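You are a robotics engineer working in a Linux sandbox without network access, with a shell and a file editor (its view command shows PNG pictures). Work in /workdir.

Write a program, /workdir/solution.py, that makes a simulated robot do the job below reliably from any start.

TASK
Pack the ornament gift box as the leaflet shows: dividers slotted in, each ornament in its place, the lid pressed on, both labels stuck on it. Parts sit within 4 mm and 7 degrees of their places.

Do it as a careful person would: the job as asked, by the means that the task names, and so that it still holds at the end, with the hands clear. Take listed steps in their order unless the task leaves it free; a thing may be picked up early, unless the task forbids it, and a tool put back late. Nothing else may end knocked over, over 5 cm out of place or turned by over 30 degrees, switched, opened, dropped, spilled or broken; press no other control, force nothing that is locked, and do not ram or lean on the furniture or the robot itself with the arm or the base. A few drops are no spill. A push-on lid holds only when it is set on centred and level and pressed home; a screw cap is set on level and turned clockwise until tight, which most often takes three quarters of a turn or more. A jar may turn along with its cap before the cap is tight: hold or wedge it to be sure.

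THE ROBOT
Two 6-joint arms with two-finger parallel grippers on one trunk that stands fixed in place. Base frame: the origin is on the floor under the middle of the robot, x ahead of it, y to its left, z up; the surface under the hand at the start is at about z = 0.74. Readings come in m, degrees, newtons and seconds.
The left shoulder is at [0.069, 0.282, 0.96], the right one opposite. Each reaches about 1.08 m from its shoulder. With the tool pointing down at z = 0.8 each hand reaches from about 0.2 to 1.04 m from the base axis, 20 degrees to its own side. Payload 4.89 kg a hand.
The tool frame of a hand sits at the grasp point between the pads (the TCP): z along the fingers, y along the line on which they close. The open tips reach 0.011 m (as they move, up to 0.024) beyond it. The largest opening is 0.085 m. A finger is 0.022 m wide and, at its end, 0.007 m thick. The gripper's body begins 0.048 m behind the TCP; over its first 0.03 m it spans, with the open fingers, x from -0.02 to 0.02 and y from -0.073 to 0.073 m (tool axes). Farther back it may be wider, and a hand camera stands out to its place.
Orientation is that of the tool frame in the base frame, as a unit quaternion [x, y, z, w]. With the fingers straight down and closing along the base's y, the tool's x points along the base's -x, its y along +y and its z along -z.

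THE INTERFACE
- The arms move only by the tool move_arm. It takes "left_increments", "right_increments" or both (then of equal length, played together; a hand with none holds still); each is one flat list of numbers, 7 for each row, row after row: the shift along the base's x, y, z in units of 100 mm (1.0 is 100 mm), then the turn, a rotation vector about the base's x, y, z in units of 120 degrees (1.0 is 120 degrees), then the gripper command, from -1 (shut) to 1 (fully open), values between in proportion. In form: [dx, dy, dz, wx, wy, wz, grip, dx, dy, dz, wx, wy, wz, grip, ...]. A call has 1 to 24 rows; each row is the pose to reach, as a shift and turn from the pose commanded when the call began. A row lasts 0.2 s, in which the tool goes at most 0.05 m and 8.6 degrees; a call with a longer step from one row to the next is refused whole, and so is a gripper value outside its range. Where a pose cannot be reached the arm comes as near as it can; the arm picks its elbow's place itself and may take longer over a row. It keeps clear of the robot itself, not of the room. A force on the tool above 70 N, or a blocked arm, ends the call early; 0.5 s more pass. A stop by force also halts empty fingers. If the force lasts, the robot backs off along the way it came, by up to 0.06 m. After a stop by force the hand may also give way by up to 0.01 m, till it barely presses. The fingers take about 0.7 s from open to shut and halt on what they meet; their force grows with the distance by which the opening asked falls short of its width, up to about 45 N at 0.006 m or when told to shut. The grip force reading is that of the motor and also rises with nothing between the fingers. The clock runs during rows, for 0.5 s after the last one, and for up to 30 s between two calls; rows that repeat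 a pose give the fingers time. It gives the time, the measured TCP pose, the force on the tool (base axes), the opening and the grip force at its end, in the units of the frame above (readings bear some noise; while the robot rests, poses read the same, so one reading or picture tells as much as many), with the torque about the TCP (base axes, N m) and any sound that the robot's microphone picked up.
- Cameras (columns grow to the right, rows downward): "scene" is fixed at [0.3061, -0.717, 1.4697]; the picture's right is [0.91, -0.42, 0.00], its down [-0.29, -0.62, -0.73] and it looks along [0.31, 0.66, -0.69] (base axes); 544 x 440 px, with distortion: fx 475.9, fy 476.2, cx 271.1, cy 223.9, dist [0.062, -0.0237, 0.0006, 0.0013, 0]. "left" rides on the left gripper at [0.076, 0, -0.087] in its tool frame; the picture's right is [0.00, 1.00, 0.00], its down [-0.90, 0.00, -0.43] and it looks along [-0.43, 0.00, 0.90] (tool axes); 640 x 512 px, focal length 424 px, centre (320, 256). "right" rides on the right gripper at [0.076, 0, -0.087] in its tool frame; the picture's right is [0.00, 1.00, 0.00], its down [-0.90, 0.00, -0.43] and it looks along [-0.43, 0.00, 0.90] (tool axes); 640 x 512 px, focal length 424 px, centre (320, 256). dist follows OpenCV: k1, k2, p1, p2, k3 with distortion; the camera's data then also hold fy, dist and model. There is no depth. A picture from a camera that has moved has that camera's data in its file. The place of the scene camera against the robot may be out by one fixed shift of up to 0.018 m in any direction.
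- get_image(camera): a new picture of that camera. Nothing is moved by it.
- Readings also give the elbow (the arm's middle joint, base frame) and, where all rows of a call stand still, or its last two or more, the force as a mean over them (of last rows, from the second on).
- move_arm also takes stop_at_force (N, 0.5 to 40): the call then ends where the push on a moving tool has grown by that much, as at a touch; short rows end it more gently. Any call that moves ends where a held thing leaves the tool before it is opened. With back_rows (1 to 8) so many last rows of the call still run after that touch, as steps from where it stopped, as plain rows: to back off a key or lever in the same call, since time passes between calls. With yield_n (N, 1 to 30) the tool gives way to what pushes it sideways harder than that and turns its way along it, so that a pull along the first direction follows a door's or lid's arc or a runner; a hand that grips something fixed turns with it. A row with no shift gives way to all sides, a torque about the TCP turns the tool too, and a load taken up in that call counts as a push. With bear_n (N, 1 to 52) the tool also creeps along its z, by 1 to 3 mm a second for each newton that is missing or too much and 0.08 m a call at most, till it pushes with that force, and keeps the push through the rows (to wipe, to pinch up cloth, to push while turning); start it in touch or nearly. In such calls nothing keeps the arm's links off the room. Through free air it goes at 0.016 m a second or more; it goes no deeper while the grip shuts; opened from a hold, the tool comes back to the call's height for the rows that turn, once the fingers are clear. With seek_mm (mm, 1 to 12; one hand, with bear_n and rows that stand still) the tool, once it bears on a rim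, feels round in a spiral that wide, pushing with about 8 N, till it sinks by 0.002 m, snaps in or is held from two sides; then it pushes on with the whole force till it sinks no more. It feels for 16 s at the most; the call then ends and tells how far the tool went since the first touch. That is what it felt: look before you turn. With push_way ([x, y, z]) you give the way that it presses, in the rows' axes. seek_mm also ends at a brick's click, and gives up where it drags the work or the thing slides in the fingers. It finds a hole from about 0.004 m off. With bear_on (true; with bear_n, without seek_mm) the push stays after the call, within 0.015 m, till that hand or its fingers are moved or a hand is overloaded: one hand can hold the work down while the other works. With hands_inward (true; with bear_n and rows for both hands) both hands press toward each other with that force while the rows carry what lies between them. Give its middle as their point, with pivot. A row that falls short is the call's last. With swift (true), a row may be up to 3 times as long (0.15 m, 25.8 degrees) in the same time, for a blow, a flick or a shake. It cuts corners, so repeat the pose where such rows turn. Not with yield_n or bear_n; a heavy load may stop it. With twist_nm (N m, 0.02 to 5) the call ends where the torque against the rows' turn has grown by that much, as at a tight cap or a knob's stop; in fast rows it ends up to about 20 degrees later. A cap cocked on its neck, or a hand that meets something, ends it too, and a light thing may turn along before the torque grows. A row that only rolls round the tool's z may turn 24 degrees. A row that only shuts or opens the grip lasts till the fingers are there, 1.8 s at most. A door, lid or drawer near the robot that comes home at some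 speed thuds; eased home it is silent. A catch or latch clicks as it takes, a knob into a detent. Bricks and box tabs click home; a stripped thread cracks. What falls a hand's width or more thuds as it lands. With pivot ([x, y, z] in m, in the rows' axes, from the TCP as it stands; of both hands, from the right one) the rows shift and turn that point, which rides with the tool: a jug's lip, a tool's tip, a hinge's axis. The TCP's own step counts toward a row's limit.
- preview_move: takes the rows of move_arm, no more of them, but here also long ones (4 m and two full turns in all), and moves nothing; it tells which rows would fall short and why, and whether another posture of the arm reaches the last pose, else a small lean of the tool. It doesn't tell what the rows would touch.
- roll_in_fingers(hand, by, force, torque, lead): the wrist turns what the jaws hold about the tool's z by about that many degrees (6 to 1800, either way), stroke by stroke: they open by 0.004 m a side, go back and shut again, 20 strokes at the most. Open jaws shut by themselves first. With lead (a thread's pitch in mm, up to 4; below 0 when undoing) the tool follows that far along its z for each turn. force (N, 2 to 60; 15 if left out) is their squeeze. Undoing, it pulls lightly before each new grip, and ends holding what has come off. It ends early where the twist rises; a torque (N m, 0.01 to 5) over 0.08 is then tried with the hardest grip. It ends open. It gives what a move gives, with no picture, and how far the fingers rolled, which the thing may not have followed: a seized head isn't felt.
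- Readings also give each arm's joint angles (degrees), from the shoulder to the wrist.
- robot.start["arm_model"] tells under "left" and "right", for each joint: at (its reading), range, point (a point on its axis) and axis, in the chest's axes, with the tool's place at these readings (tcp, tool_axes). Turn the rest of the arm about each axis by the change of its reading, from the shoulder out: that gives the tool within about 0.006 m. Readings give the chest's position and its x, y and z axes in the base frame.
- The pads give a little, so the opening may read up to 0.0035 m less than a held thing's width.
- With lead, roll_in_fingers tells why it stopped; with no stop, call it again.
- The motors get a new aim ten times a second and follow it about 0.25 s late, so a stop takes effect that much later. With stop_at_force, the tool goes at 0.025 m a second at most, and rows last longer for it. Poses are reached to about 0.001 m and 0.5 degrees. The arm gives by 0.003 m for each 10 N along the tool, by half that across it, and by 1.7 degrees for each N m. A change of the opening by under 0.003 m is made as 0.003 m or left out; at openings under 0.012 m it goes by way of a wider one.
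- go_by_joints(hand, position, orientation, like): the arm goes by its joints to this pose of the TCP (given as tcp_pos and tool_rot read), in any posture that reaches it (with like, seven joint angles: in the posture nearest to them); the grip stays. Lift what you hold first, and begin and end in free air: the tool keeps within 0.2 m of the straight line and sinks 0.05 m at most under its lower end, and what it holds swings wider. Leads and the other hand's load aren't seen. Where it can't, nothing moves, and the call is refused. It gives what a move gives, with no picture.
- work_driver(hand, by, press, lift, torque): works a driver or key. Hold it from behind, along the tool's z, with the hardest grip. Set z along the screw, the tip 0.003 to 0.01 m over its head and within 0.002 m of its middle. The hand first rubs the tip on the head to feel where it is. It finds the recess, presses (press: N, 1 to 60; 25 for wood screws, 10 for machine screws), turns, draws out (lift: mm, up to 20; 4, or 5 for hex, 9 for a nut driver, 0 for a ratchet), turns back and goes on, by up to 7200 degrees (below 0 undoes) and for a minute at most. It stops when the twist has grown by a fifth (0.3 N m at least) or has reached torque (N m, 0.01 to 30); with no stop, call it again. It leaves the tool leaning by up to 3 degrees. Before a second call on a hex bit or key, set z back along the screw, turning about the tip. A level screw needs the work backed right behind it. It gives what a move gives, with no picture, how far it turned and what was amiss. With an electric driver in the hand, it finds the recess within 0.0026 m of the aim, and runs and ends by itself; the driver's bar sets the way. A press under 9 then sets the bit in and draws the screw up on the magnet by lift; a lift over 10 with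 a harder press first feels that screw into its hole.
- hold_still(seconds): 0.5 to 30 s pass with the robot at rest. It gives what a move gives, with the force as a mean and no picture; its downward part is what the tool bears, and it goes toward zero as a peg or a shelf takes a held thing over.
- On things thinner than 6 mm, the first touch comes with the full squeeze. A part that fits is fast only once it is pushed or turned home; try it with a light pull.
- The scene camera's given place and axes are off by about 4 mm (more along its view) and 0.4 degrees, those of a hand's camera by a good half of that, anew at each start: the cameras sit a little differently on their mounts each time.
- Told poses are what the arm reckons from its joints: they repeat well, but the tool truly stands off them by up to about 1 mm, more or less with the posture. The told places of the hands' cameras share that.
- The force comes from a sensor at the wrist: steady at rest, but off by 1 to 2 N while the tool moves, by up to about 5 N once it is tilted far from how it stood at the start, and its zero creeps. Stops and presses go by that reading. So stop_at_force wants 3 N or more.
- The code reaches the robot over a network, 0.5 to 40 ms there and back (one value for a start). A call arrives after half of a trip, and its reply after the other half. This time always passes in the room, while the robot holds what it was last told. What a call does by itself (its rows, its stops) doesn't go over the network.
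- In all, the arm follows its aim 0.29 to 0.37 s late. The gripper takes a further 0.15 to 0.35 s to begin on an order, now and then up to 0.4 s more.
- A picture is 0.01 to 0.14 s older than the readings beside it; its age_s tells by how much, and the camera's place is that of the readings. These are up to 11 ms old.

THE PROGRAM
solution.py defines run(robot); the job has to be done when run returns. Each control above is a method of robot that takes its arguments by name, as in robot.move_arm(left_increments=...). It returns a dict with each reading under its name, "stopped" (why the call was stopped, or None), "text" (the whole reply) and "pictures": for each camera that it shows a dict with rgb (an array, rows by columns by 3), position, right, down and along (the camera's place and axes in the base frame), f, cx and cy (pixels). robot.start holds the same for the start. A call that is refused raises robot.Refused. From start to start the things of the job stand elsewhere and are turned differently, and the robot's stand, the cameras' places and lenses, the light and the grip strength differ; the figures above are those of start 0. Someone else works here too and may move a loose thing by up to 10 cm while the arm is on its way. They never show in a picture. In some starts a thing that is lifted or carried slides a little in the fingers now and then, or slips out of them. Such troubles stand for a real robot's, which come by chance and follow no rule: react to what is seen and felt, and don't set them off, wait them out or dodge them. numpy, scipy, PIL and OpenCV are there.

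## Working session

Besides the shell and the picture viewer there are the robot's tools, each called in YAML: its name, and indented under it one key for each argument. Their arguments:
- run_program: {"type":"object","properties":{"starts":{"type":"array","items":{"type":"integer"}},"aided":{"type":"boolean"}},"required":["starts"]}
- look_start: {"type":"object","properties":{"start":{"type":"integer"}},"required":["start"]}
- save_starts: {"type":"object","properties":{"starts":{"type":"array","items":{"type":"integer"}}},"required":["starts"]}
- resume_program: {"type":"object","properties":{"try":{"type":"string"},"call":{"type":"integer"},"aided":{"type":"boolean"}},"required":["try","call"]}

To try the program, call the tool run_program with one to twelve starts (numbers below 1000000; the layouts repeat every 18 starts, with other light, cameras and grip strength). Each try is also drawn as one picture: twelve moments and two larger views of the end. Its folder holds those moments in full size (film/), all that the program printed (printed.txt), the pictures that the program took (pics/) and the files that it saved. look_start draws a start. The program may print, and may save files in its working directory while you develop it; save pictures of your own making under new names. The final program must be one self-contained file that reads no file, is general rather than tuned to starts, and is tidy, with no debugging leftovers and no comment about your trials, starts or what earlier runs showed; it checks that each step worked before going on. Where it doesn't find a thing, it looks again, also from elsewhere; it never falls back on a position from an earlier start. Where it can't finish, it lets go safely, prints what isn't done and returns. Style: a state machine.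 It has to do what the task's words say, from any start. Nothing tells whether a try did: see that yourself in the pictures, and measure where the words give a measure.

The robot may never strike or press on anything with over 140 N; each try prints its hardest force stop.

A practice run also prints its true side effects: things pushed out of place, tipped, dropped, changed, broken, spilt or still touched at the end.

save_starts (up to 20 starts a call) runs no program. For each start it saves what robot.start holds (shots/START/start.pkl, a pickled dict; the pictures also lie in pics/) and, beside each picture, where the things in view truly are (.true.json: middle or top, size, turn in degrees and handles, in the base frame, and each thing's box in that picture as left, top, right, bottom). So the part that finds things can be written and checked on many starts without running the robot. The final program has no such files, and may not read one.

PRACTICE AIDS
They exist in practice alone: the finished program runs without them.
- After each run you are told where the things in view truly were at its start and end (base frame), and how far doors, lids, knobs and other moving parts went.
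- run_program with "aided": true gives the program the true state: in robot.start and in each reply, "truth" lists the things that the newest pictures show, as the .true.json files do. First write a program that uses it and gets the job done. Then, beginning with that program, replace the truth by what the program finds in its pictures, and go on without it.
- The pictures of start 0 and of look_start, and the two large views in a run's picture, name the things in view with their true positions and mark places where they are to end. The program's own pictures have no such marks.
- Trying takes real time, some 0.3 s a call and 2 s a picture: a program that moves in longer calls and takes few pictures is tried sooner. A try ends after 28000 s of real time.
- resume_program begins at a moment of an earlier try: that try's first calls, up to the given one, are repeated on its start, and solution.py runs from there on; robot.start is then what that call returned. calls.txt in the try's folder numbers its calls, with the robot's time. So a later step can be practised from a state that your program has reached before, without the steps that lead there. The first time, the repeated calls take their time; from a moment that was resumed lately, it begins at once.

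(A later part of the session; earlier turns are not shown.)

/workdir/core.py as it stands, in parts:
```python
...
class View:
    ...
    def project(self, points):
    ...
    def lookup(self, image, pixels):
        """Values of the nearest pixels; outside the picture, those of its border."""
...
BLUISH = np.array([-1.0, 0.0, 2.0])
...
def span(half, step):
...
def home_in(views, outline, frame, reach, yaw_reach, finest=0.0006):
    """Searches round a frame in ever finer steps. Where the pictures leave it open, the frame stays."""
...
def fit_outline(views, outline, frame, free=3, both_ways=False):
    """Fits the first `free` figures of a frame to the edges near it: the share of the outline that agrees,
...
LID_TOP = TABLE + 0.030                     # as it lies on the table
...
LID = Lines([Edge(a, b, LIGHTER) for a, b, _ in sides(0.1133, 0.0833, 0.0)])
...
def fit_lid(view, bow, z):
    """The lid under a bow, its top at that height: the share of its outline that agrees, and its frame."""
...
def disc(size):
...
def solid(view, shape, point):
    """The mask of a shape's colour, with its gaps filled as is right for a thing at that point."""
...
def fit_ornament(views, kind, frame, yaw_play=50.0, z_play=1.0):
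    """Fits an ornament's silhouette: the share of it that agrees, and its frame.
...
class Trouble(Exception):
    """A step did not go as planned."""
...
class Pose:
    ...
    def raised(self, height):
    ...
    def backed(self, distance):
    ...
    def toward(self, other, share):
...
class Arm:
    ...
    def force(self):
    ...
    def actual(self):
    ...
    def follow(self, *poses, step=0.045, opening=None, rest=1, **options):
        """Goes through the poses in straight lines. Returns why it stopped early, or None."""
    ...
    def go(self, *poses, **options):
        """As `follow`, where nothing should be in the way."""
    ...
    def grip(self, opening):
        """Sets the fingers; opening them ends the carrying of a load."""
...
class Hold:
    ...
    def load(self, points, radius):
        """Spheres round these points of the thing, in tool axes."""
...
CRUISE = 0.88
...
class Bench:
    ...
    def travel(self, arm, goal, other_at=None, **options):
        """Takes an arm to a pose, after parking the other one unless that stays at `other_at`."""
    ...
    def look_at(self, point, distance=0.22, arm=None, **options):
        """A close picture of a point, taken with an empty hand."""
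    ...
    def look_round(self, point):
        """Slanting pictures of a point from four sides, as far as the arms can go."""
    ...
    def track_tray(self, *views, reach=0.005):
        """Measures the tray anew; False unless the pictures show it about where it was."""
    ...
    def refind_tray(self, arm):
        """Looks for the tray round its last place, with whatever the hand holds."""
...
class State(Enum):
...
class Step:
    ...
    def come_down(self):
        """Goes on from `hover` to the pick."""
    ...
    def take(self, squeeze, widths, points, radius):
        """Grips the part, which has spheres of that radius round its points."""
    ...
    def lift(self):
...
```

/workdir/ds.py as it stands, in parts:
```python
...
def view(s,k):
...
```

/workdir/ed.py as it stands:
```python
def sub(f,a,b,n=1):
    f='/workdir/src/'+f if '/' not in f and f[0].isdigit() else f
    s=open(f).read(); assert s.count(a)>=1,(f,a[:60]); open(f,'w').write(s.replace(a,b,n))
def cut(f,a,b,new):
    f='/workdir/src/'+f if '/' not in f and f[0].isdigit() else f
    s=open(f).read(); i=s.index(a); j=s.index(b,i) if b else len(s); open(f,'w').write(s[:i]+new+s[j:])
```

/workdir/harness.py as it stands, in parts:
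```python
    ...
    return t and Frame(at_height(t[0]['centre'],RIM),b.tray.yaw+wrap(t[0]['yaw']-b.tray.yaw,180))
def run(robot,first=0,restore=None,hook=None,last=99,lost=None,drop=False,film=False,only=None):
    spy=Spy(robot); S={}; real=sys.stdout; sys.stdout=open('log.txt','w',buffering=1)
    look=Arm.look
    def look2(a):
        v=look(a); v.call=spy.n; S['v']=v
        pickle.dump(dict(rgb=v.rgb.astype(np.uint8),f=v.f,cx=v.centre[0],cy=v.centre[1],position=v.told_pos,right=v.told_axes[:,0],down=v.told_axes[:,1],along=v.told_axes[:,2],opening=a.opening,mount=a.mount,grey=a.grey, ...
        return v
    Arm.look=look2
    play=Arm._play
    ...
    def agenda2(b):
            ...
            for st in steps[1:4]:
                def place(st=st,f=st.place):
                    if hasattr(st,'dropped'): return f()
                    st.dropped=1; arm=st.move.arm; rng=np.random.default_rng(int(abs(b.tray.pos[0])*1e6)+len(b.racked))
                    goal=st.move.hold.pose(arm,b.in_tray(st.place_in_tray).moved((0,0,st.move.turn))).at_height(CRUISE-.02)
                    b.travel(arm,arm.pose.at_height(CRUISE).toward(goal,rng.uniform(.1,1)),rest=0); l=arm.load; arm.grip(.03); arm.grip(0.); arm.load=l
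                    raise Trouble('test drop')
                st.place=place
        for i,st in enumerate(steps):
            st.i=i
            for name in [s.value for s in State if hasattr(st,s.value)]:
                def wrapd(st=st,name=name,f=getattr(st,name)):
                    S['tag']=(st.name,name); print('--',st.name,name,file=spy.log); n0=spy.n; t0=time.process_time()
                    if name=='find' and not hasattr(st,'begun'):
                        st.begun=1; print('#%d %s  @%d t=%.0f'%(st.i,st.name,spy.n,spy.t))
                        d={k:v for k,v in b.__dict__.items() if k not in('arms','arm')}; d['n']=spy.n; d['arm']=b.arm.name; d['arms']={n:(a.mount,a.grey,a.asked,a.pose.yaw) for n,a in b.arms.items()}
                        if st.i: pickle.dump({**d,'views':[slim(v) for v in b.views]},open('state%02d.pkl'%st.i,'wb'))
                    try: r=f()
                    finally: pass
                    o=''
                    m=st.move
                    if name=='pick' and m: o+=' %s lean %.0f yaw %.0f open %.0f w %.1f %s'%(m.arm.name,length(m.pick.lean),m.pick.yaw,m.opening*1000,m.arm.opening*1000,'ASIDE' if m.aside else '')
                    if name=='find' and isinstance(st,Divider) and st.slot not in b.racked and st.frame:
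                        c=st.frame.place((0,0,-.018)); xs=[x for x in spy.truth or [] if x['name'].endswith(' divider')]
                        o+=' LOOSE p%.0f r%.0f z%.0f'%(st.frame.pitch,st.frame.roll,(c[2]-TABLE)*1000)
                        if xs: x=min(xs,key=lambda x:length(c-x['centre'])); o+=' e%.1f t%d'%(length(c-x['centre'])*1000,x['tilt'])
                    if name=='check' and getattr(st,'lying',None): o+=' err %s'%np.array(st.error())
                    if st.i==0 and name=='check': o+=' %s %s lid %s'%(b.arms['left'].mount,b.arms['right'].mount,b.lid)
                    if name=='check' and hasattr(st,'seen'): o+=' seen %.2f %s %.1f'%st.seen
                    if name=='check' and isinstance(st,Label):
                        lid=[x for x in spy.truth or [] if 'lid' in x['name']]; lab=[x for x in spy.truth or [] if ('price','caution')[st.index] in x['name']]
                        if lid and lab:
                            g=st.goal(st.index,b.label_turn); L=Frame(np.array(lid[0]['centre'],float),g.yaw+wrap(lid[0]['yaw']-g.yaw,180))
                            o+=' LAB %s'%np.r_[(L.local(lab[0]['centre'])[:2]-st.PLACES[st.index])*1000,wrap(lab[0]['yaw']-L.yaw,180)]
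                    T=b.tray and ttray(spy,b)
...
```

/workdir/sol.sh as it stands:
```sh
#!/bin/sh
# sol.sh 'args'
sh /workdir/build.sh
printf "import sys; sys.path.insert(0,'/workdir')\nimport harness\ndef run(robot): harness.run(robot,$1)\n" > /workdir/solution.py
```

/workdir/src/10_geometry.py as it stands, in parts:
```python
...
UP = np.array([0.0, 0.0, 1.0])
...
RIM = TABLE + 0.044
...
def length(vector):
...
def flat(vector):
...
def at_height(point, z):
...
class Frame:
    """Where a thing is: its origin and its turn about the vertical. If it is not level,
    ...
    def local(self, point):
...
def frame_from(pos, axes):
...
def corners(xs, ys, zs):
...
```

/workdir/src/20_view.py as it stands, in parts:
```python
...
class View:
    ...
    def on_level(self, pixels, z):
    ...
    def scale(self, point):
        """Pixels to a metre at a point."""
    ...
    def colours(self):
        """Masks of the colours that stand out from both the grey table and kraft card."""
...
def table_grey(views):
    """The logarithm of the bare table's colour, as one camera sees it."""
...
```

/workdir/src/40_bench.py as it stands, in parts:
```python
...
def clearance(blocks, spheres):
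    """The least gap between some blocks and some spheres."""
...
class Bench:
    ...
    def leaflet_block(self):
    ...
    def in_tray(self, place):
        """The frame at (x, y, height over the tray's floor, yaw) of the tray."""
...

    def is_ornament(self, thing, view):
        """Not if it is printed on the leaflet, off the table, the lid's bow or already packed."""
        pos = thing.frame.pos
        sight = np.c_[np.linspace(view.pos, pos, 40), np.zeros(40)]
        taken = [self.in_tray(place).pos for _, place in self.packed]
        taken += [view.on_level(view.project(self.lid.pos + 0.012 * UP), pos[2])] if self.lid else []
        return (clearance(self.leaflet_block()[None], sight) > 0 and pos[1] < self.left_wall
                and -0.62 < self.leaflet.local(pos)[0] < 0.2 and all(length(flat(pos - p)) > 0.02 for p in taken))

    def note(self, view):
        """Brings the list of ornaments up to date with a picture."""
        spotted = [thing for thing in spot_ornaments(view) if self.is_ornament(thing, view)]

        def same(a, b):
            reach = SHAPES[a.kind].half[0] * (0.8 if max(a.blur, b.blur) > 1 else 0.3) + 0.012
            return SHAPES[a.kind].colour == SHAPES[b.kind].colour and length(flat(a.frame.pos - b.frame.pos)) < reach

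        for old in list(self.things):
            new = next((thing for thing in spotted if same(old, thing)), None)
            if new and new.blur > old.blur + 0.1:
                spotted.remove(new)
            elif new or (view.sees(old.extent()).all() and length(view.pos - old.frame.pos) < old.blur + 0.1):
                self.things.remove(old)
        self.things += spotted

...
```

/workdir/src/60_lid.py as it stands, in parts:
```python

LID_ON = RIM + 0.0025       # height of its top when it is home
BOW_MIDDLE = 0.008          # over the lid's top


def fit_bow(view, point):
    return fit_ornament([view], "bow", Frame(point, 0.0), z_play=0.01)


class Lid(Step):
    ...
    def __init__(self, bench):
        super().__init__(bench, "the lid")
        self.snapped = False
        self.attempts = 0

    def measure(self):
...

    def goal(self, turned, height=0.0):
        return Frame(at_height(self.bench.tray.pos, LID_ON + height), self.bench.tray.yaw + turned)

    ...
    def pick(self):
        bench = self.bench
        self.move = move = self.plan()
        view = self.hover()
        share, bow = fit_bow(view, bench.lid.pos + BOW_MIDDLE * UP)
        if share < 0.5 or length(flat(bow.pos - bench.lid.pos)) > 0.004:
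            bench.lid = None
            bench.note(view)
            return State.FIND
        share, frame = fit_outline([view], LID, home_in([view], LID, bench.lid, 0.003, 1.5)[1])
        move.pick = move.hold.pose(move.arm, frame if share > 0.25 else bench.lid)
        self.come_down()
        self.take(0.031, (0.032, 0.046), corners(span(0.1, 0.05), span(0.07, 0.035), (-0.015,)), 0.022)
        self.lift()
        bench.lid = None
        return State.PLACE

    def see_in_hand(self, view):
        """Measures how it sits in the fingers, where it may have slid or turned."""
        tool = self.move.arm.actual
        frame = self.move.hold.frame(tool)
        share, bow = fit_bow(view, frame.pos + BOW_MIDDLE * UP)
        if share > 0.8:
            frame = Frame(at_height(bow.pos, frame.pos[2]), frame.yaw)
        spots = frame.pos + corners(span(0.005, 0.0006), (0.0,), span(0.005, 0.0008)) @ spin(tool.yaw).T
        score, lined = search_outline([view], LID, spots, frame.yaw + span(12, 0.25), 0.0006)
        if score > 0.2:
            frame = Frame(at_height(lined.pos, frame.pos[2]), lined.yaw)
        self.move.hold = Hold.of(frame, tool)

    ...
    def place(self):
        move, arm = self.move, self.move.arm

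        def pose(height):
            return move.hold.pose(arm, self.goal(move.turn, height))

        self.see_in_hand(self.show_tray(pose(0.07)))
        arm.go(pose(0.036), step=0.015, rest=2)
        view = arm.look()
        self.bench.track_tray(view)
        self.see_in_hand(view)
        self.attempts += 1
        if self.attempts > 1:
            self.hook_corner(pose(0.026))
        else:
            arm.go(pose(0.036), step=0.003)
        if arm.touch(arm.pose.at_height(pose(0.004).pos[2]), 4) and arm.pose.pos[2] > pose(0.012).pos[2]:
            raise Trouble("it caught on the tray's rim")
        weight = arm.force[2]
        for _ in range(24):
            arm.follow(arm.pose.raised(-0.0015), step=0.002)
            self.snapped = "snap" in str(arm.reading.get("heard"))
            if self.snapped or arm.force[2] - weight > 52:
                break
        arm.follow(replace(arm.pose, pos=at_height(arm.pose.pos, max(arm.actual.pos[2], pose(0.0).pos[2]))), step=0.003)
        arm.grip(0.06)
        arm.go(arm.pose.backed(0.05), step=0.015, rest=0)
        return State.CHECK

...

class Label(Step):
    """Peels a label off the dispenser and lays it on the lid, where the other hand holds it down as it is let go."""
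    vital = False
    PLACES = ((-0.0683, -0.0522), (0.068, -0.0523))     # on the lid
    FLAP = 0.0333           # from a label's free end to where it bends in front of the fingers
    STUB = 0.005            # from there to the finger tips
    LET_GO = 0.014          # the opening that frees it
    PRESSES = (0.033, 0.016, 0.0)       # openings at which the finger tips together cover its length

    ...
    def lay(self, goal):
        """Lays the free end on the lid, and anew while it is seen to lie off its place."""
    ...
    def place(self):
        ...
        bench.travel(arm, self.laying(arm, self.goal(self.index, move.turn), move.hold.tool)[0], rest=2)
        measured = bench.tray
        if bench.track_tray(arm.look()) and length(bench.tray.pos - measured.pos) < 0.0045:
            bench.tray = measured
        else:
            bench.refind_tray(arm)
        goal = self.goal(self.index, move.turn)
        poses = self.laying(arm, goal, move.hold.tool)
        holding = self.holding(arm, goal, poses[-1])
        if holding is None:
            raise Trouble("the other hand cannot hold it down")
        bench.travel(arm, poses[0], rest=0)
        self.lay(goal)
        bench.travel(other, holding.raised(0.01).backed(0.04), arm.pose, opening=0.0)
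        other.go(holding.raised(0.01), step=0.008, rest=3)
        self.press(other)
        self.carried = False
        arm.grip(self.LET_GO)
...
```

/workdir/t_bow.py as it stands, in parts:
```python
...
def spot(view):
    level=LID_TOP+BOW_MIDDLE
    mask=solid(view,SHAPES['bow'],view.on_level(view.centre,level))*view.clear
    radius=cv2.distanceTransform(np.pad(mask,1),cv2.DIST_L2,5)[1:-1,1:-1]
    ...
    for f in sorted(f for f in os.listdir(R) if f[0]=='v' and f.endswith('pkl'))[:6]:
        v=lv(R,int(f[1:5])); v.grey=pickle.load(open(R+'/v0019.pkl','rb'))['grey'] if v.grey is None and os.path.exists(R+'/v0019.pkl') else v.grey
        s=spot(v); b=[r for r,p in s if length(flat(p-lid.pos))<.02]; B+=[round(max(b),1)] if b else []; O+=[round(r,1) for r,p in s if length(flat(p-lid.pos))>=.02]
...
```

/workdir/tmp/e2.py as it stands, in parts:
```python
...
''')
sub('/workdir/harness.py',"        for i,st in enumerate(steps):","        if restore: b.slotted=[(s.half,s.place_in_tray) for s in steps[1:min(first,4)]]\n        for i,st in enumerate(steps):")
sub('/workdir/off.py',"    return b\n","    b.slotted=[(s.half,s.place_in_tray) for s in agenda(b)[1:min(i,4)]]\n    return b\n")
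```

```bash
cd /workdir && python3 - <<'E'
s=open('t_bow.py').read()
s=s.replace("mask=solid(view,SHAPES['bow'],view.on_level(view.centre,level))*view.clear","mask=cv2.morphologyEx((view.colours['red']&view.clear).astype(np.uint8),cv2.MORPH_CLOSE,disc(.014*view.scale(view.on_level(view.centre,level))))")
s=s.replace("""v.grey=pickle.load(open(R+'/v0019.pkl','rb'))['grey'] if v.grey is None and os.path.exists(R+'/v0019.pkl') else v.grey""","v.grey=table_grey([v]) if v.grey is None else v.grey")
open('t_bow.py','w').write(s)
E
python3 t_bow.py; sed -n 1,200p src/20_view.py | sed -n 20,125p
```

```text
067_start18 [19.2 19.7] [15.6 15.6 15.4 15.4]
052_start1 [11.2 18.6] [15.9 15.5 15.5 15.4]
069_start2 [19.1 19.6 19.4] [15.8 15.8 15.7 15.7]
069_start3 [17.3 18.8 18.1] [15.7 15.6 15.5 15.5]
052_start4 [18.9 18. ] [15.9 15.8 15.8 15.6]
        """Applies the camera's error on its mount: shift (mm) and turn (degrees)."""
        self.pos = self.told_pos + self.told_axes @ mount[:3] * MM
        self.axes = self.told_axes @ turn(mount[3:])

    def _beside_fingers(self, opening):
        tool_to_camera = np.array([[0.0, 1.0, 0.0], [-0.902, 0.0, -0.431], CAMERA_ALONG])
        tip, half = tip_reach(opening), opening / 2
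        pad = corners((-0.011, 0.011), (half, half + 0.013), (tip - 0.04, tip))
        links = np.vstack([corners((-0.014, 0.014), (half, half + 0.03), (tip - 0.04,)),
                           corners((-0.02, 0.02), (0.02, 0.07), (-0.07,))])
        hidden = np.zeros(self.rgb.shape[:2], np.uint8)
        for part, side in itertools.product((pad, links), (1, -1)):
            seen = (part * [1, side, 1] - CAMERA_AT) @ tool_to_camera.T
            pixels = self.centre + self.f * seen[:, :2] / seen[:, 2:]
            cv2.fillConvexPoly(hidden, cv2.convexHull(pixels.astype(np.int32)), 1)
        hidden = cv2.dilate(hidden, np.ones((25, 25), np.uint8))
        hidden[:3], hidden[-3:], hidden[:, :3], hidden[:, -3:] = 1, 1, 1, 1
        return hidden == 0

    def project(self, points):
        seen = (np.asarray(points) - self.pos) @ self.axes
        return self.centre + self.f * seen[..., :2] / np.maximum(seen[..., 2:], 1e-3)

    def rays(self, pixels):
        offsets = (np.asarray(pixels, float) - self.centre) / self.f
        rays = np.concatenate([offsets, np.ones_like(offsets[..., :1])], -1) @ self.axes.T
        return rays / np.linalg.norm(rays, axis=-1, keepdims=True)

    def on_level(self, pixels, z):
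        rays = self.rays(pixels)
        return self.pos + rays * (z - self.pos[2]) / np.minimum(rays[..., 2:], -1e-3)

    def lookup(self, image, pixels):
        """Values of the nearest pixels; outside the picture, those of its border."""
        columns = np.clip(np.rint(pixels[..., 0]), 0, image.shape[1] - 1).astype(int)
        rows = np.clip(np.rint(pixels[..., 1]), 0, image.shape[0] - 1).astype(int)
        return image[rows, columns]

    def sees(self, points):
        return self.lookup(self.clear, self.project(points))

    def sample(self, image, pixels):
        pixels = np.asarray(pixels, np.float32)
        grid = pixels.reshape(len(pixels), -1, 2)
        values = cv2.remap(image, grid[..., 0], grid[..., 1], cv2.INTER_LINEAR,
                           borderMode=cv2.BORDER_REPLICATE)
        return values.reshape(pixels.shape[:-1] + image.shape[2:])

    def scale(self, point):
        """Pixels to a metre at a point."""
        return self.f / ((point - self.pos) @ self.axes[:, 2])

    @cached_property
    def colours(self):
        """Masks of the colours that stand out from both the grey table and kraft card."""
        logs = np.log(self.smooth + 4) - self.grey
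        warm, blue = logs[..., 0] - logs[..., 1], logs[..., 2] - logs[..., 1]
        redness, light = warm + 0.8 * blue, logs.max(-1)
        glare = (self.smooth[..., :2].min(-1) > 249) & (self.smooth[..., 2] < 248)
        return {"red": redness > 0.55,
                "brown": (redness > 0.11) & (redness <= 0.55) & (blue < -0.1),
                "gold": (redness < -0.15) & (warm > 0.06),
                "green": (redness < -0.13) & (warm <= 0.06) & (light < -0.25),
                "lime": (redness < -0.13) & (warm <= 0.06) & (light > 0.1) | glare,
                "kraft": (np.abs(redness) < 0.11) & (blue < -0.14),
                "silver": (np.abs(warm) < 0.13) & (np.abs(blue) < 0.2)}


def table_grey(views):
    """The logarithm of the bare table's colour, as one camera sees it."""
    spots = corners(np.arange(0.35, 0.95, 0.005), np.arange(-0.5, 0.55, 0.005), (TABLE,))
    logs = np.vstack([np.log(v.lookup(v.smooth, v.project(spots[v.sees(spots)])) + 4) for v in views])
    coolness = logs[:, 2] - logs[:, 0]
    return np.median(logs[np.abs(coolness - np.percentile(coolness, 85)) < 0.08], 0)Traceback (most recent call last):
  File "/workdir/t_bow.py", line 16, in <module>
    s=spot(v); b=[r for r,p in s if length(flat(p-lid.pos))<.02]; B+=[round(max(b),1)] if b else []; O+=[round(r,1) for r,p in s if length(flat(p-lid.pos))>=.02]
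                                                  ^^^^^^^
AttributeError: 'NoneType' object has no attribute 'pos'
```

```bash
cd /workdir && python3 - <<'E'
from ed import *
f='src/60_lid.py'
sub(f,'''

LID_ON = RIM''','''

# ------------------------------------------------------------------ the lid and its labels

LID_ON = RIM''')
cut(f,'def fit_bow(view, point):','    def goal(self, turned, height',
'''def spot_bows(view):
    """The red patches that are too large for a ball, the largest first: each one's radius, and its place
    if it is on a lid that lies on the table."""
    level = LID_TOP + BOW_MIDDLE
    gaps = disc(0.014 * view.scale(view.on_level(view.centre, level)))
    mask = cv2.morphologyEx((view.colours["red"] & view.clear).astype(np.uint8), cv2.MORPH_CLOSE, gaps)
    radii = cv2.distanceTransform(np.pad(mask, 1), cv2.DIST_L2, 5)[1:-1, 1:-1]
    peaks = np.argwhere((radii > 8) & (radii == cv2.dilate(radii, disc(25))))
    patches = [(radii[tuple(peak)] / view.scale(point), point)
               for peak, point in zip(peaks, view.on_level(peaks[:, ::-1], level))]
    return sorted((patch for patch in patches if 0.0163 < patch[0] < 0.03), key=lambda patch: -patch[0])


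def fit_bow(view, point):
    return fit_ornament([view], "bow", Frame(point, 0.0), z_play=0.01)


def find_sloping_lid(views, point):
    """The lid at any height and slope, its bow being in line with a point in the first view:
    the share of its outline that agrees, and its frame."""
    spots = np.array([views[0].on_level(views[0].project(point), z) for z in np.arange(LID_TOP, RIM + 0.07, 0.002)])
    start = max((fit_ornament(views, "bow", Frame(spot, 0.0), z_play=10) for spot in spots[::4]), key=lambda f: f[0])
    ridges = [cv2.morphologyEx(view.smooth @ BLUISH, cv2.MORPH_TOPHAT, disc(7)) for view in views]
    ridges = [np.clip(ridge / (20 + np.abs(view.smooth @ BLUISH)), 0, 0.2) * view.clear
              for view, ridge in zip(views, ridges)]
    bow, angles = start[1].pos, corners(span(90, 3), span(28, 4), span(28, 4))
    for reach in (0.005, 0.0025, 0.0015):
        axes = Rotation.from_euler("ZYX", angles, degrees=True).as_matrix()
        points = bow + (LID.points[::3] - BOW_MIDDLE * UP) @ axes.transpose(0, 2, 1)
        score = sum(view.lookup(cv2.dilate(ridge, disc(2 * reach * view.scale(bow))), view.project(points)).mean(1)
                    for view, ridge in zip(views, ridges))
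        best = np.argsort(-score)[:40]
        angles = (angles[best, None] + 200 * reach * corners(*[span(2, 1)] * 3)).reshape(-1, 3)
    return max((fit_outline(views, LID, frame_from(bow - BOW_MIDDLE * way[:, 2], way), free=6)
                for way in axes[best[::5]]), key=lambda fit: fit[0])


class Lid(Step):
    """Takes the lid by its bow and presses it onto the tray."""

    def __init__(self, bench):
        super().__init__(bench, "the lid")
        self.home = False
        self.attempts = 0

    def measure(self):
        """Looks closely at each red thing that may be the bow until the lid shows under one."""
        bench = self.bench
        patches = sorted((patch for view in bench.views for patch in spot_bows(view)), key=lambda patch: -patch[0])
        places = ([bench.lid.pos] if bench.lid else []) + [place for _, place in patches if place[0] < bench.leaflet.pos[0]
                                                           or abs(bench.leaflet.local(place)[1]) > 0.21]
        for _ in range(5):
            if not places:
                break
            looked_at = places[0]
            view = bench.look_at(looked_at, 0.3, slant=10)
            seen = [place for _, place in spot_bows(view)]
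            places = [place for place in seen + places if length(flat(place - looked_at)) > 0.05]
            for place in [place for place in seen if length(flat(place - looked_at)) <= 0.05][:1]:
                share, frame = fit_lid(view, fit_bow(view, place)[1].pos, LID_TOP)
                if share < 0.6:
                    views = [view] + bench.look_round(place)
                    share, frame = max((share, frame), find_sloping_lid(views, place), key=lambda fit: fit[0])
                if share > 0.35:
                    bench.lid = frame
                    bench.things = [t for t in bench.things if length(flat(t.frame.pos - frame.pos)) > 0.05]
                    return True
        bench.lid = None
        return False

    def find(self):
        return State.PICK if self.measure() else State.SEARCH

''')
cut(f,'''        share, bow = fit_bow(view, bench.lid.pos + BOW_MIDDLE * UP)
        if share < 0.5''','    def see_in_hand',
'''        share, bow = fit_bow(view, bench.lid.place(BOW_MIDDLE * UP))
        if share < 0.5 or length(bow.pos - bench.lid.place(BOW_MIDDLE * UP)) > 0.004:
            return State.FIND
        if not bench.lid.pitch:
            share, frame = fit_outline([view], LID, home_in([view], LID, bench.lid, 0.003, 1.5)[1])
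            move.pick = move.hold.pose(move.arm, frame if share > 0.25 else bench.lid)
        self.come_down()
        self.take(0.031, (0.032, 0.046), corners(span(0.1, 0.05), span(0.07, 0.035), (-0.015,)), 0.022)
        offset = self.goal(0.0).local(bench.lid.pos)
        if length(flat(offset)) < 0.005 and offset[2] < 0.02:
            return self.press_home()
        self.lift()
        bench.lid = None
        return State.PLACE

''')
cut(f,'''        weight = arm.force[2]
        for _ in range(24):''','class Label(Step)',
'''        return self.press_home()

    def press_home(self):
        """Presses it down until it snaps, or until it bears a firm push at the height that it should have."""
        arm = self.move.arm
        weight, seated = arm.force[2], self.move.hold.pose(arm, self.goal(0.0)).pos[2]
        for _ in range(30):
            arm.follow(arm.pose.raised(-0.0015), step=0.002)
            self.home = "snap" in str(arm.reading.get("heard"))
            if self.home or arm.force[2] - weight > 52:
                break
        arm.follow(arm.pose.at_height(max(arm.actual.pos[2], seated)), step=0.003)
        arm.grip(0.06)
        arm.go(arm.pose.backed(0.05), step=0.015, rest=0)
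        return State.CHECK

    def check(self):
        bench = self.bench
        view = bench.look_at(bench.tray.pos, 0.3, slant=10)
        if self.home and not bench.track_tray(view):
            bench.refind_tray(bench.arm)
            return State.CHECK
        share, bow = fit_bow(view, self.goal(0.0, BOW_MIDDLE).pos)
        bench.lid = self.goal(0.0)
        if self.home and share > 0.4 and length(flat(bow.pos - bench.tray.pos)) < 0.008:
            return State.DONE
        return State.FIND


''')
sub(f,'''        holding = self.holding(arm, goal, poses[-1])
        if holding is None:
            raise Trouble("the other hand cannot hold it down")
        bench.travel(arm, poses[0], rest=0)
        self.lay(goal)
''','''        holding = self.holding(arm, goal, poses[-1])
        if holding is None:
            raise Trouble("the other hand cannot hold it down")
        bench.travel(arm, poses[0], rest=0)
        self.lay(goal)
        holding = self.holding(arm, goal, arm.pose) or holding
''')
s=open('harness.py').read()
s=s.replace("drop=False,film","drop=False,droplid=None,film")
s=s.replace("        for i,st in enumerate(steps):\n            st.i=i","""        if droplid:
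            def place(st=steps[16],f=steps[16].place):
                if hasattr(st,'dropped'): return f()
                st.dropped=1; arm=st.move.arm; rng=np.random.default_rng(int(abs(b.tray.pos[0])*1e6))
                goal=st.move.hold.pose(arm,st.goal(st.move.turn,.07)).at_height(CRUISE)
                b.travel(arm,arm.pose.at_height(CRUISE).toward(goal,rng.uniform(*droplid)),rest=0); l=arm.load; arm.grip(.06); arm.grip(.031); arm.load=l
                raise Trouble('test drop')
            steps[16].place=place
        for i,st in enumerate(steps):
            st.i=i""")
s=s.replace("                    if name=='check' and getattr(st,'lying'","                    if name=='find' and isinstance(st,Lid) and b.lid: o+=' lid %s y%.0f p%.1f r%.1f'%(b.lid.pos*1000,b.lid.yaw,b.lid.pitch,b.lid.roll)\n                    if name=='check' and getattr(st,'lying'")
open('harness.py','w').write(s)
E
grep -n "class Frame" -A42 src/10_geometry.py
```

```text
61:class Frame:
62-    """Where a thing is: its origin and its turn about the vertical. If it is not level,
63-    `pitch` lowers its +x end and `roll` turns it about its x."""
64-    pos: np.ndarray
65-    yaw: float
66-    pitch: float = 0.0
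67-    roll: float = 0.0
68-
69-    @cached_property
70-    def axes(self):
71-        return Rotation.from_euler("ZYX", [self.yaw, self.pitch, self.roll], degrees=True).as_matrix()
72-
73-    def place(self, local):
74-        return self.pos + np.asarray(local, float) @ self.axes.T
75-
76-    def local(self, point):
77-        return (np.asarray(point) - self.pos) @ self.axes
78-
79-    def moved(self, change):
80-        """Changed by (dx, dy, dyaw[, dz, dpitch, droll]), in millimetres and degrees."""
81-        dx, dy, dyaw, dz, dpitch, droll = np.r_[change, np.zeros(6 - len(change))]
82-        return Frame(self.pos + MM * np.array([dx, dy, dz]), self.yaw + dyaw, self.pitch + dpitch, self.roll + droll)
83-
84-
85-def frame_from(pos, axes):
86-    return Frame(np.array(pos, float), *Rotation.from_matrix(axes).as_euler("ZYX", degrees=True))
87-
88-
89-def tip_reach(opening):
90-    """How far the finger tips stand out beyond the TCP."""
91-    return float(np.interp(opening, [0.0, 0.02, 0.035, 0.05, 0.065, 0.085],
92-                           [0.024, 0.0238, 0.0227, 0.0207, 0.0176, 0.011]))
93-
94-
95-def corners(xs, ys, zs):
96-    return np.array(list(itertools.product(xs, ys, zs)), float)
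97-
```

```bash
cd /workdir && python3 - <<'E'
from ed import *
f='src/60_lid.py'
cut(f,'    def press_home(self):','class Label(Step)',
'''    def press_home(self):
        """Presses it down until it snaps. If it stays silent under two firm pushes, it is left like that."""
        arm = self.move.arm
        weight, seated = arm.force[2], self.move.hold.pose(arm, self.goal(0.0)).pos[2]
        for _ in range(30):
            self.snapped = self.snapped or "snap" in str(arm.reading.get("heard"))
            if self.snapped or arm.force[2] - weight > 52:
                break
            arm.follow(arm.pose.raised(-0.0015), step=0.002)
        self.pushes += 1
        arm.follow(arm.pose.at_height(max(arm.actual.pos[2], seated)), step=0.003)
        arm.grip(0.06)
        arm.go(arm.pose.backed(0.05), step=0.015, rest=0)
        return State.CHECK

    def check(self):
        bench = self.bench
        bench.lid = bench.lid or self.goal(0.0)
        if not self.snapped and self.pushes < 2:
            return State.FIND
        view = bench.look_at(bench.tray.pos, 0.3, slant=10)
        if not bench.track_tray(view):
            bench.refind_tray(bench.arm)
            return State.CHECK
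        share, bow = fit_bow(view, self.goal(0.0, BOW_MIDDLE).pos)
        if share < 0.4 or length(flat(bow.pos - bench.tray.pos)) > 0.008:
            self.snapped = False
            return State.FIND
        bench.lid, self.flaw = self.goal(0.0), None if self.snapped else "it did not snap home"
        return State.DONE


''')
sub(f,'''        self.home = False
        self.attempts = 0
''','''        self.snapped = False
        self.attempts = self.pushes = 0
''')
sub(f,'''        places = ([bench.lid.pos] if bench.lid else []) + [place for _, place in patches if place[0] < bench.leaflet.pos[0]
                                                           or abs(bench.leaflet.local(place)[1]) > 0.21]
''','''        places = ([bench.lid.pos] if bench.lid else []) + [place for _, place in patches]
''')
sub(f,"patches = sorted((patch for view in bench.views for patch in spot_bows(view)), key=lambda patch: -patch[0])","patches = sorted((patch for view in bench.views for patch in spot_bows(view)\n                          if bench.is_on_table(patch[1], view)), key=lambda patch: -patch[0])")
sub(f,"seen = [place for _, place in spot_bows(view)]","seen = [place for _, place in spot_bows(view) if bench.is_on_table(place, view)]")
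f='src/40_bench.py'
cut(f,'    def is_ornament(self','    def note(self',
'''    def is_on_table(self, pos, view):
        """Not if what is seen there is printed on the leaflet or off the table."""
        sight = np.c_[np.linspace(view.pos, pos, 40), np.zeros(40)]
        return (clearance(self.leaflet_block()[None], sight) > 0 and pos[1] < self.left_wall
                and -0.62 < self.leaflet.local(pos)[0] < 0.2)

    def is_ornament(self, thing, view):
        """Not if it is the lid's bow or already packed."""
        pos = thing.frame.pos
        taken = [self.in_tray(place).pos for _, place in self.packed]
        taken += [view.on_level(view.project(self.lid.pos + 0.012 * UP), pos[2])] if self.lid else []
        return self.is_on_table(pos, view) and all(length(flat(pos - p)) > 0.02 for p in taken)

''')
E
sh sol.sh "only=(0,16,17,18),droplid=(.35,.9)"
```

```text
(no output)
```

run_program:
  starts: [8,5,15,32,29,16]
  aided: true

```text
start 8: the program ran to its end; ended at 437 s after 211 calls; force stops 0; side effects: none; picture: runs/073_start8/film.png
truly, at the start (base frame, m): large kraft tray middle [0.662, -0.011, 0.762], turned 5.0 degrees; long divider middle [0.829, -0.058, 0.764], turned -79.0 degrees; short divider middle [0.862, -0.052, 0.764], turned -79.0 degrees; short divider middle [0.896, -0.045, 0.764], turned -79.0 degrees; red bauble middle [0.995, 0.304, 0.76], turned -84.0 degrees; red bauble middle [0.746, 0.421, 0.76], turned -143.0 degrees; gold bauble middle [0.46, 0.214, 0.76], turned 66.0 degrees; gold bauble middle [0.592, 0.231, 0.76], turned 51.0 degrees; red yarn ball middle [0.892, 0.118, 0.756], turned -155.0 degrees; red yarn ball middle [0.488, 0.34, 0.756], turned -113.0 degrees; gilded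 pine cone middle [0.773, 0.32, 0.759], turned 180.0 degrees; gilded pine cone middle [0.773, 0.2, 0.759], turned 0.0 degrees; berry sprig middle [0.828, 0.324, 0.758], turned 0.0 degrees; cinnamon bundle middle [1.004, 0.39, 0.752], turned 144.0 degrees; berry sprig middle [0.573, 0.432, 0.754], turned -12.0 degrees; cinnamon bundle middle [0.917, 0.214, 0.756], turned 178.0 degrees
truly, at the end (base frame, m): large kraft tray middle [0.661, -0.012, 0.762], turned 5.0 degrees; long divider middle [0.829, -0.058, 0.764], turned -79.0 degrees; short divider middle [0.862, -0.052, 0.764], turned -79.0 degrees; short divider middle [0.896, -0.045, 0.764], turned -79.0 degrees; red bauble middle [0.995, 0.304, 0.76], turned -84.0 degrees; red bauble middle [0.746, 0.421, 0.76], turned -143.0 degrees; gold bauble middle [0.46, 0.214, 0.76], turned 66.0 degrees; gold bauble middle [0.592, 0.231, 0.76], turned 51.0 degrees; red yarn ball middle [0.892, 0.118, 0.756], turned -155.0 degrees; red yarn ball middle [0.488, 0.34, 0.756], turned -113.0 degrees; gilded pine cone middle [0.773, 0.32, 0.759], turned 180.0 degrees; gilded pine cone middle [0.773, 0.2, 0.759], turned 0.0 degrees; berry sprig middle [0.828, 0.324, 0.758], turned 0.0 degrees; cinnamon bundle middle [1.004, 0.39, 0.752], turned 144.0 degrees; berry sprig middle [0.573, 0.432, 0.754], turned -12.0 degrees; cinnamon bundle middle [0.917, 0.214, 0.756], turned 178.0 degrees
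Not done: the price label (it seems to be 6 mm and 7 degrees off its place)
calls 211 pics 50 t 437.2

start 5: the program ran to its end; ended at 425 s after 208 calls; force stops 0; side effects: none; picture: runs/073_start5/film.png
truly, at the start (base frame, m): large kraft tray middle [0.637, -0.036, 0.762], turned 127.0 degrees; long divider middle [0.893, -0.009, 0.764], turned -87.0 degrees; short divider middle [0.927, -0.008, 0.764], turned -87.0 degrees; short divider middle [0.961, -0.006, 0.764], turned -87.0 degrees; red bauble middle [0.562, 0.324, 0.76], turned 161.0 degrees; red bauble middle [0.641, 0.254, 0.76], turned -29.0 degrees; gold bauble middle [0.687, 0.143, 0.764], turned 26.0 degrees; gold bauble middle [0.807, 0.116, 0.76], turned 96.0 degrees; red yarn ball middle [0.701, 0.41, 0.756], turned -96.0 degrees; red yarn ball middle [0.803, 0.25, 0.76], turned -25.0 degrees; gilded pine cone middle [0.824, 0.315, 0.759], turned 179.0 degrees; gilded pine cone middle [0.822, 0.195, 0.759], turned -1.0 degrees; berry sprig middle [1.027, 0.331, 0.754], turned -158.0 degrees; cinnamon bundle middle [0.794, 0.458, 0.752], turned -140.0 degrees; berry sprig middle [0.823, -0.094, 0.754], turned 157.0 degrees; cinnamon bundle middle [0.919, 0.284, 0.756], turned -152.0 degrees
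truly, at the end (base frame, m): large kraft tray middle [0.642, -0.04, 0.762], turned 127.0 degrees; long divider middle [0.893, -0.009, 0.764], turned -87.0 degrees; short divider middle [0.927, -0.008, 0.764], turned -87.0 degrees; short divider middle [0.961, -0.006, 0.764], turned -87.0 degrees; red bauble middle [0.562, 0.324, 0.76], turned 161.0 degrees; red bauble middle [0.641, 0.254, 0.76], turned -29.0 degrees; gold bauble middle [0.687, 0.143, 0.764], turned 26.0 degrees; gold bauble middle [0.807, 0.116, 0.76], turned 96.0 degrees; red yarn ball middle [0.701, 0.41, 0.756], turned -96.0 degrees; red yarn ball middle [0.803, 0.25, 0.76], turned -25.0 degrees; gilded pine cone middle [0.824, 0.315, 0.759], turned 179.0 degrees; gilded pine cone middle [0.822, 0.195, 0.759], turned -1.0 degrees; berry sprig middle [1.027, 0.331, 0.754], turned -158.0 degrees; cinnamon bundle middle [0.794, 0.458, 0.752], turned -140.0 degrees; berry sprig middle [0.823, -0.094, 0.754], turned 157.0 degrees; cinnamon bundle middle [0.919, 0.284, 0.756], turned -152.0 degrees
Not done: the caution label (it seems to be 6 mm and 0 degrees off its place)
calls 208 pics 49 t 424.6

start 15: the program ran to its end; ended at 492 s after 233 calls; force stops 0; side effects: none; picture: runs/073_start15/film.png
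truly, at the start (base frame, m): large kraft tray middle [0.439, -0.077, 0.762], turned -38.0 degrees; long divider middle [0.659, -0.115, 0.764], turned -108.0 degrees; short divider middle [0.691, -0.126, 0.764], turned -108.0 degrees; short divider middle [0.724, -0.136, 0.764], turned -108.0 degrees; red bauble middle [0.832, 0.32, 0.76], turned -126.0 degrees; red bauble middle [0.717, 0.253, 0.764], turned -145.0 degrees; gold bauble middle [0.642, 0.077, 0.76], turned 90.0 degrees; gold bauble middle [0.475, 0.136, 0.764], turned 177.0 degrees; red yarn ball middle [0.422, 0.118, 0.756], turned -95.0 degrees; red yarn ball middle [0.494, 0.358, 0.76], turned -119.0 degrees; gilded pine cone middle [0.623, 0.32, 0.759], turned 180.0 degrees; gilded pine cone middle [0.623, 0.2, 0.759], turned 0.0 degrees; berry sprig middle [0.679, 0.396, 0.757], turned -125.0 degrees; cinnamon bundle middle [0.832, 0.26, 0.752], turned -177.0 degrees; berry sprig middle [0.3, 0.274, 0.754], turned -3.0 degrees; cinnamon bundle middle [0.682, 0.15, 0.756], turned 5.0 degrees
truly, at the end (base frame, m): large kraft tray middle [0.431, -0.027, 0.762], turned -35.0 degrees; long divider middle [0.659, -0.115, 0.764], turned -108.0 degrees; short divider middle [0.691, -0.126, 0.764], turned -108.0 degrees; short divider middle [0.724, -0.136, 0.764], turned -108.0 degrees; red bauble middle [0.832, 0.32, 0.76], turned -126.0 degrees; red bauble middle [0.717, 0.253, 0.764], turned -145.0 degrees; gold bauble middle [0.642, 0.077, 0.76], turned 90.0 degrees; gold bauble middle [0.475, 0.136, 0.764], turned 177.0 degrees; red yarn ball middle [0.422, 0.118, 0.756], turned -95.0 degrees; red yarn ball middle [0.494, 0.358, 0.76], turned -119.0 degrees; gilded pine cone middle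 [0.623, 0.32, 0.759], turned 180.0 degrees; gilded pine cone middle [0.623, 0.2, 0.759], turned 0.0 degrees; berry sprig middle [0.679, 0.396, 0.757], turned -125.0 degrees; cinnamon bundle middle [0.832, 0.26, 0.752], turned -177.0 degrees; berry sprig middle [0.3, 0.274, 0.754], turned -3.0 degrees; cinnamon bundle middle [0.682, 0.15, 0.756], turned 5.0 degrees
Not done: the price label (it seems to be 5 mm and 0 degrees off its place); the caution label (it seems to be 4 mm and 0 degrees off its place)
calls 233 pics 60 t 491.7

start 32: the program ran to its end; ended at 393 s after 188 calls; force stops 0; side effects: none; picture: runs/073_start32/film.png
truly, at the start (base frame, m): large kraft tray middle [0.606, -0.061, 0.762], turned 110.0 degrees; long divider middle [0.848, -0.025, 0.764], turned -90.0 degrees; short divider middle [0.882, -0.025, 0.764], turned -90.0 degrees; short divider middle [0.916, -0.025, 0.764], turned -90.0 degrees; red bauble middle [0.422, 0.11, 0.76], turned -156.0 degrees; red bauble middle [0.691, 0.168, 0.764], turned 8.0 degrees; gold bauble middle [0.886, 0.089, 0.76], turned -74.0 degrees; gold bauble middle [0.641, 0.144, 0.764], turned -85.0 degrees; red yarn ball middle [0.638, 0.444, 0.756], turned 102.0 degrees; red yarn ball middle [0.53, 0.136, 0.756], turned -120.0 degrees; gilded pine cone middle [0.775, 0.319, 0.759], turned -178.0 degrees; gilded pine cone middle [0.779, 0.199, 0.759], turned 2.0 degrees; berry sprig middle [0.501, 0.316, 0.754], turned -98.0 degrees; cinnamon bundle middle [0.932, 0.36, 0.755], turned -24.0 degrees; berry sprig middle [0.793, 0.1, 0.757], turned 23.0 degrees; cinnamon bundle middle [0.892, 0.223, 0.756], turned -92.0 degrees
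truly, at the end (base frame, m): large kraft tray middle [0.606, -0.06, 0.762], turned 110.0 degrees; long divider middle [0.848, -0.025, 0.764], turned -90.0 degrees; short divider middle [0.882, -0.025, 0.764], turned -90.0 degrees; short divider middle [0.916, -0.025, 0.764], turned -90.0 degrees; red bauble middle [0.691, 0.168, 0.764], turned 8.0 degrees; gold bauble middle [0.886, 0.089, 0.76], turned -74.0 degrees; gold bauble middle [0.641, 0.144, 0.764], turned -85.0 degrees; red yarn ball middle [0.638, 0.444, 0.756], turned 102.0 degrees; red yarn ball middle [0.53, 0.136, 0.756], turned -120.0 degrees; gilded pine cone middle [0.775, 0.319, 0.759], turned -178.0 degrees; gilded pine cone middle [0.779, 0.199, 0.759], turned 2.0 degrees; berry sprig middle [0.501, 0.316, 0.754], turned -98.0 degrees; cinnamon bundle middle [0.932, 0.36, 0.755], turned -24.0 degrees; berry sprig middle [0.793, 0.1, 0.757], turned 23.0 degrees; cinnamon bundle middle [0.892, 0.223, 0.756], turned -92.0 degrees; striped price label middle [0.679, -0.107, 0.786], turned 110.0 degrees
The box is packed.
calls 188 pics 42 t 393.1

start 29: the program ran to its end; ended at 408 s after 190 calls; force stops 0; side effects: none; picture: runs/073_start29/film.png
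truly, at the start (base frame, m): large kraft tray middle [0.426, -0.063, 0.762], turned 175.0 degrees; long divider middle [0.667, -0.069, 0.764], turned -70.0 degrees; short divider middle [0.699, -0.058, 0.764], turned -70.0 degrees; short divider middle [0.731, -0.046, 0.764], turned -70.0 degrees; red bauble middle [0.413, 0.112, 0.76], turned -166.0 degrees; red bauble middle [0.532, 0.163, 0.764], turned -172.0 degrees; gold bauble middle [0.514, 0.446, 0.76], turned -75.0 degrees; gold bauble middle [0.353, 0.32, 0.76], turned 82.0 degrees; red yarn ball middle [0.532, 0.071, 0.756], turned 90.0 degrees; red yarn ball middle [0.354, 0.173, 0.756], turned -77.0 degrees; gilded pine cone middle [0.623, 0.32, 0.759], turned 180.0 degrees; gilded pine cone middle [0.623, 0.2, 0.759], turned 0.0 degrees; berry sprig middle [0.678, 0.324, 0.758], turned 0.0 degrees; cinnamon bundle middle [0.764, 0.305, 0.756], turned -137.0 degrees; berry sprig middle [0.622, 0.07, 0.754], turned -92.0 degrees; cinnamon bundle middle [0.742, 0.162, 0.756], turned 122.0 degrees
truly, at the end (base frame, m): large kraft tray middle [0.426, -0.062, 0.762], turned 175.0 degrees; long divider middle [0.667, -0.069, 0.764], turned -70.0 degrees; short divider middle [0.699, -0.058, 0.764], turned -70.0 degrees; short divider middle [0.731, -0.046, 0.764], turned -70.0 degrees; red bauble middle [0.413, 0.112, 0.76], turned -166.0 degrees; gold bauble middle [0.353, 0.32, 0.76], turned 82.0 degrees; red yarn ball middle [0.532, 0.071, 0.756], turned 90.0 degrees; red yarn ball middle [0.354, 0.173, 0.756], turned -77.0 degrees; cinnamon bundle middle [0.764, 0.305, 0.756], turned -137.0 degrees; berry sprig middle [0.622, 0.07, 0.754], turned -92.0 degrees; cinnamon bundle middle [0.742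, 0.162, 0.756], turned 122.0 degrees; striped price label middle [0.5, -0.015, 0.786], turned 176.0 degrees; plain caution label middle [0.364, -0.004, 0.786], turned 175.0 degrees; clear rosette lid middle [0.426, -0.062, 0.781], turned -5.0 degrees; label dispenser middle [0.479, -0.283, 0.76], turned -83.0 degrees; stock card middle [0.615, 0.26, 0.744], turned -90.0 degrees
The box is packed.
calls 190 pics 41 t 408.5

start 16: the program ran to its end; ended at 403 s after 189 calls; force stops 0; side effects: none; picture: runs/073_start16/film.png
truly, at the start (base frame, m): large kraft tray middle [0.394, 0.053, 0.762], turned -7.0 degrees; long divider middle [0.697, 0.093, 0.764], turned -89.0 degrees; short divider middle [0.731, 0.094, 0.764], turned -89.0 degrees; short divider middle [0.765, 0.095, 0.764], turned -89.0 degrees; red bauble middle [0.53, 0.471, 0.764], turned 17.0 degrees; red bauble middle [0.605, 0.204, 0.76], turned -4.0 degrees; gold bauble middle [0.622, 0.507, 0.76], turned 92.0 degrees; gold bauble middle [0.415, 0.396, 0.76], turned 83.0 degrees; red yarn ball middle [0.377, 0.518, 0.756], turned -66.0 degrees; red yarn ball middle [0.407, 0.261, 0.756], turned -101.0 degrees; gilded pine cone middle [0.628, 0.427, 0.759], turned -179.0 degrees; gilded pine cone middle [0.63, 0.307, 0.759], turned 1.0 degrees; berry sprig middle [0.606, 0.049, 0.754], turned 46.0 degrees; cinnamon bundle middle [0.761, 0.515, 0.755], turned -151.0 degrees; berry sprig middle [0.741, 0.345, 0.758], turned 12.0 degrees; cinnamon bundle middle [0.879, 0.399, 0.752], turned -89.0 degrees
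truly, at the end (base frame, m): large kraft tray middle [0.39, 0.054, 0.762], turned -7.0 degrees; red bauble middle [0.605, 0.204, 0.76], turned -4.0 degrees; red yarn ball middle [0.407, 0.261, 0.756], turned -101.0 degrees; berry sprig middle [0.606, 0.049, 0.754], turned 46.0 degrees; striped price label middle [0.468, 0.097, 0.786], turned 173.0 degrees; plain caution label middle [0.333, 0.114, 0.786], turned 175.0 degrees; clear rosette lid middle [0.39, 0.054, 0.781], turned -7.0 degrees; stock card middle [0.621, 0.367, 0.744], turned -89.0 degrees; label dispenser middle [0.515, -0.204, 0.76], turned -81.0 degrees
The box is packed.
calls 189 pics 42 t 403.3
```

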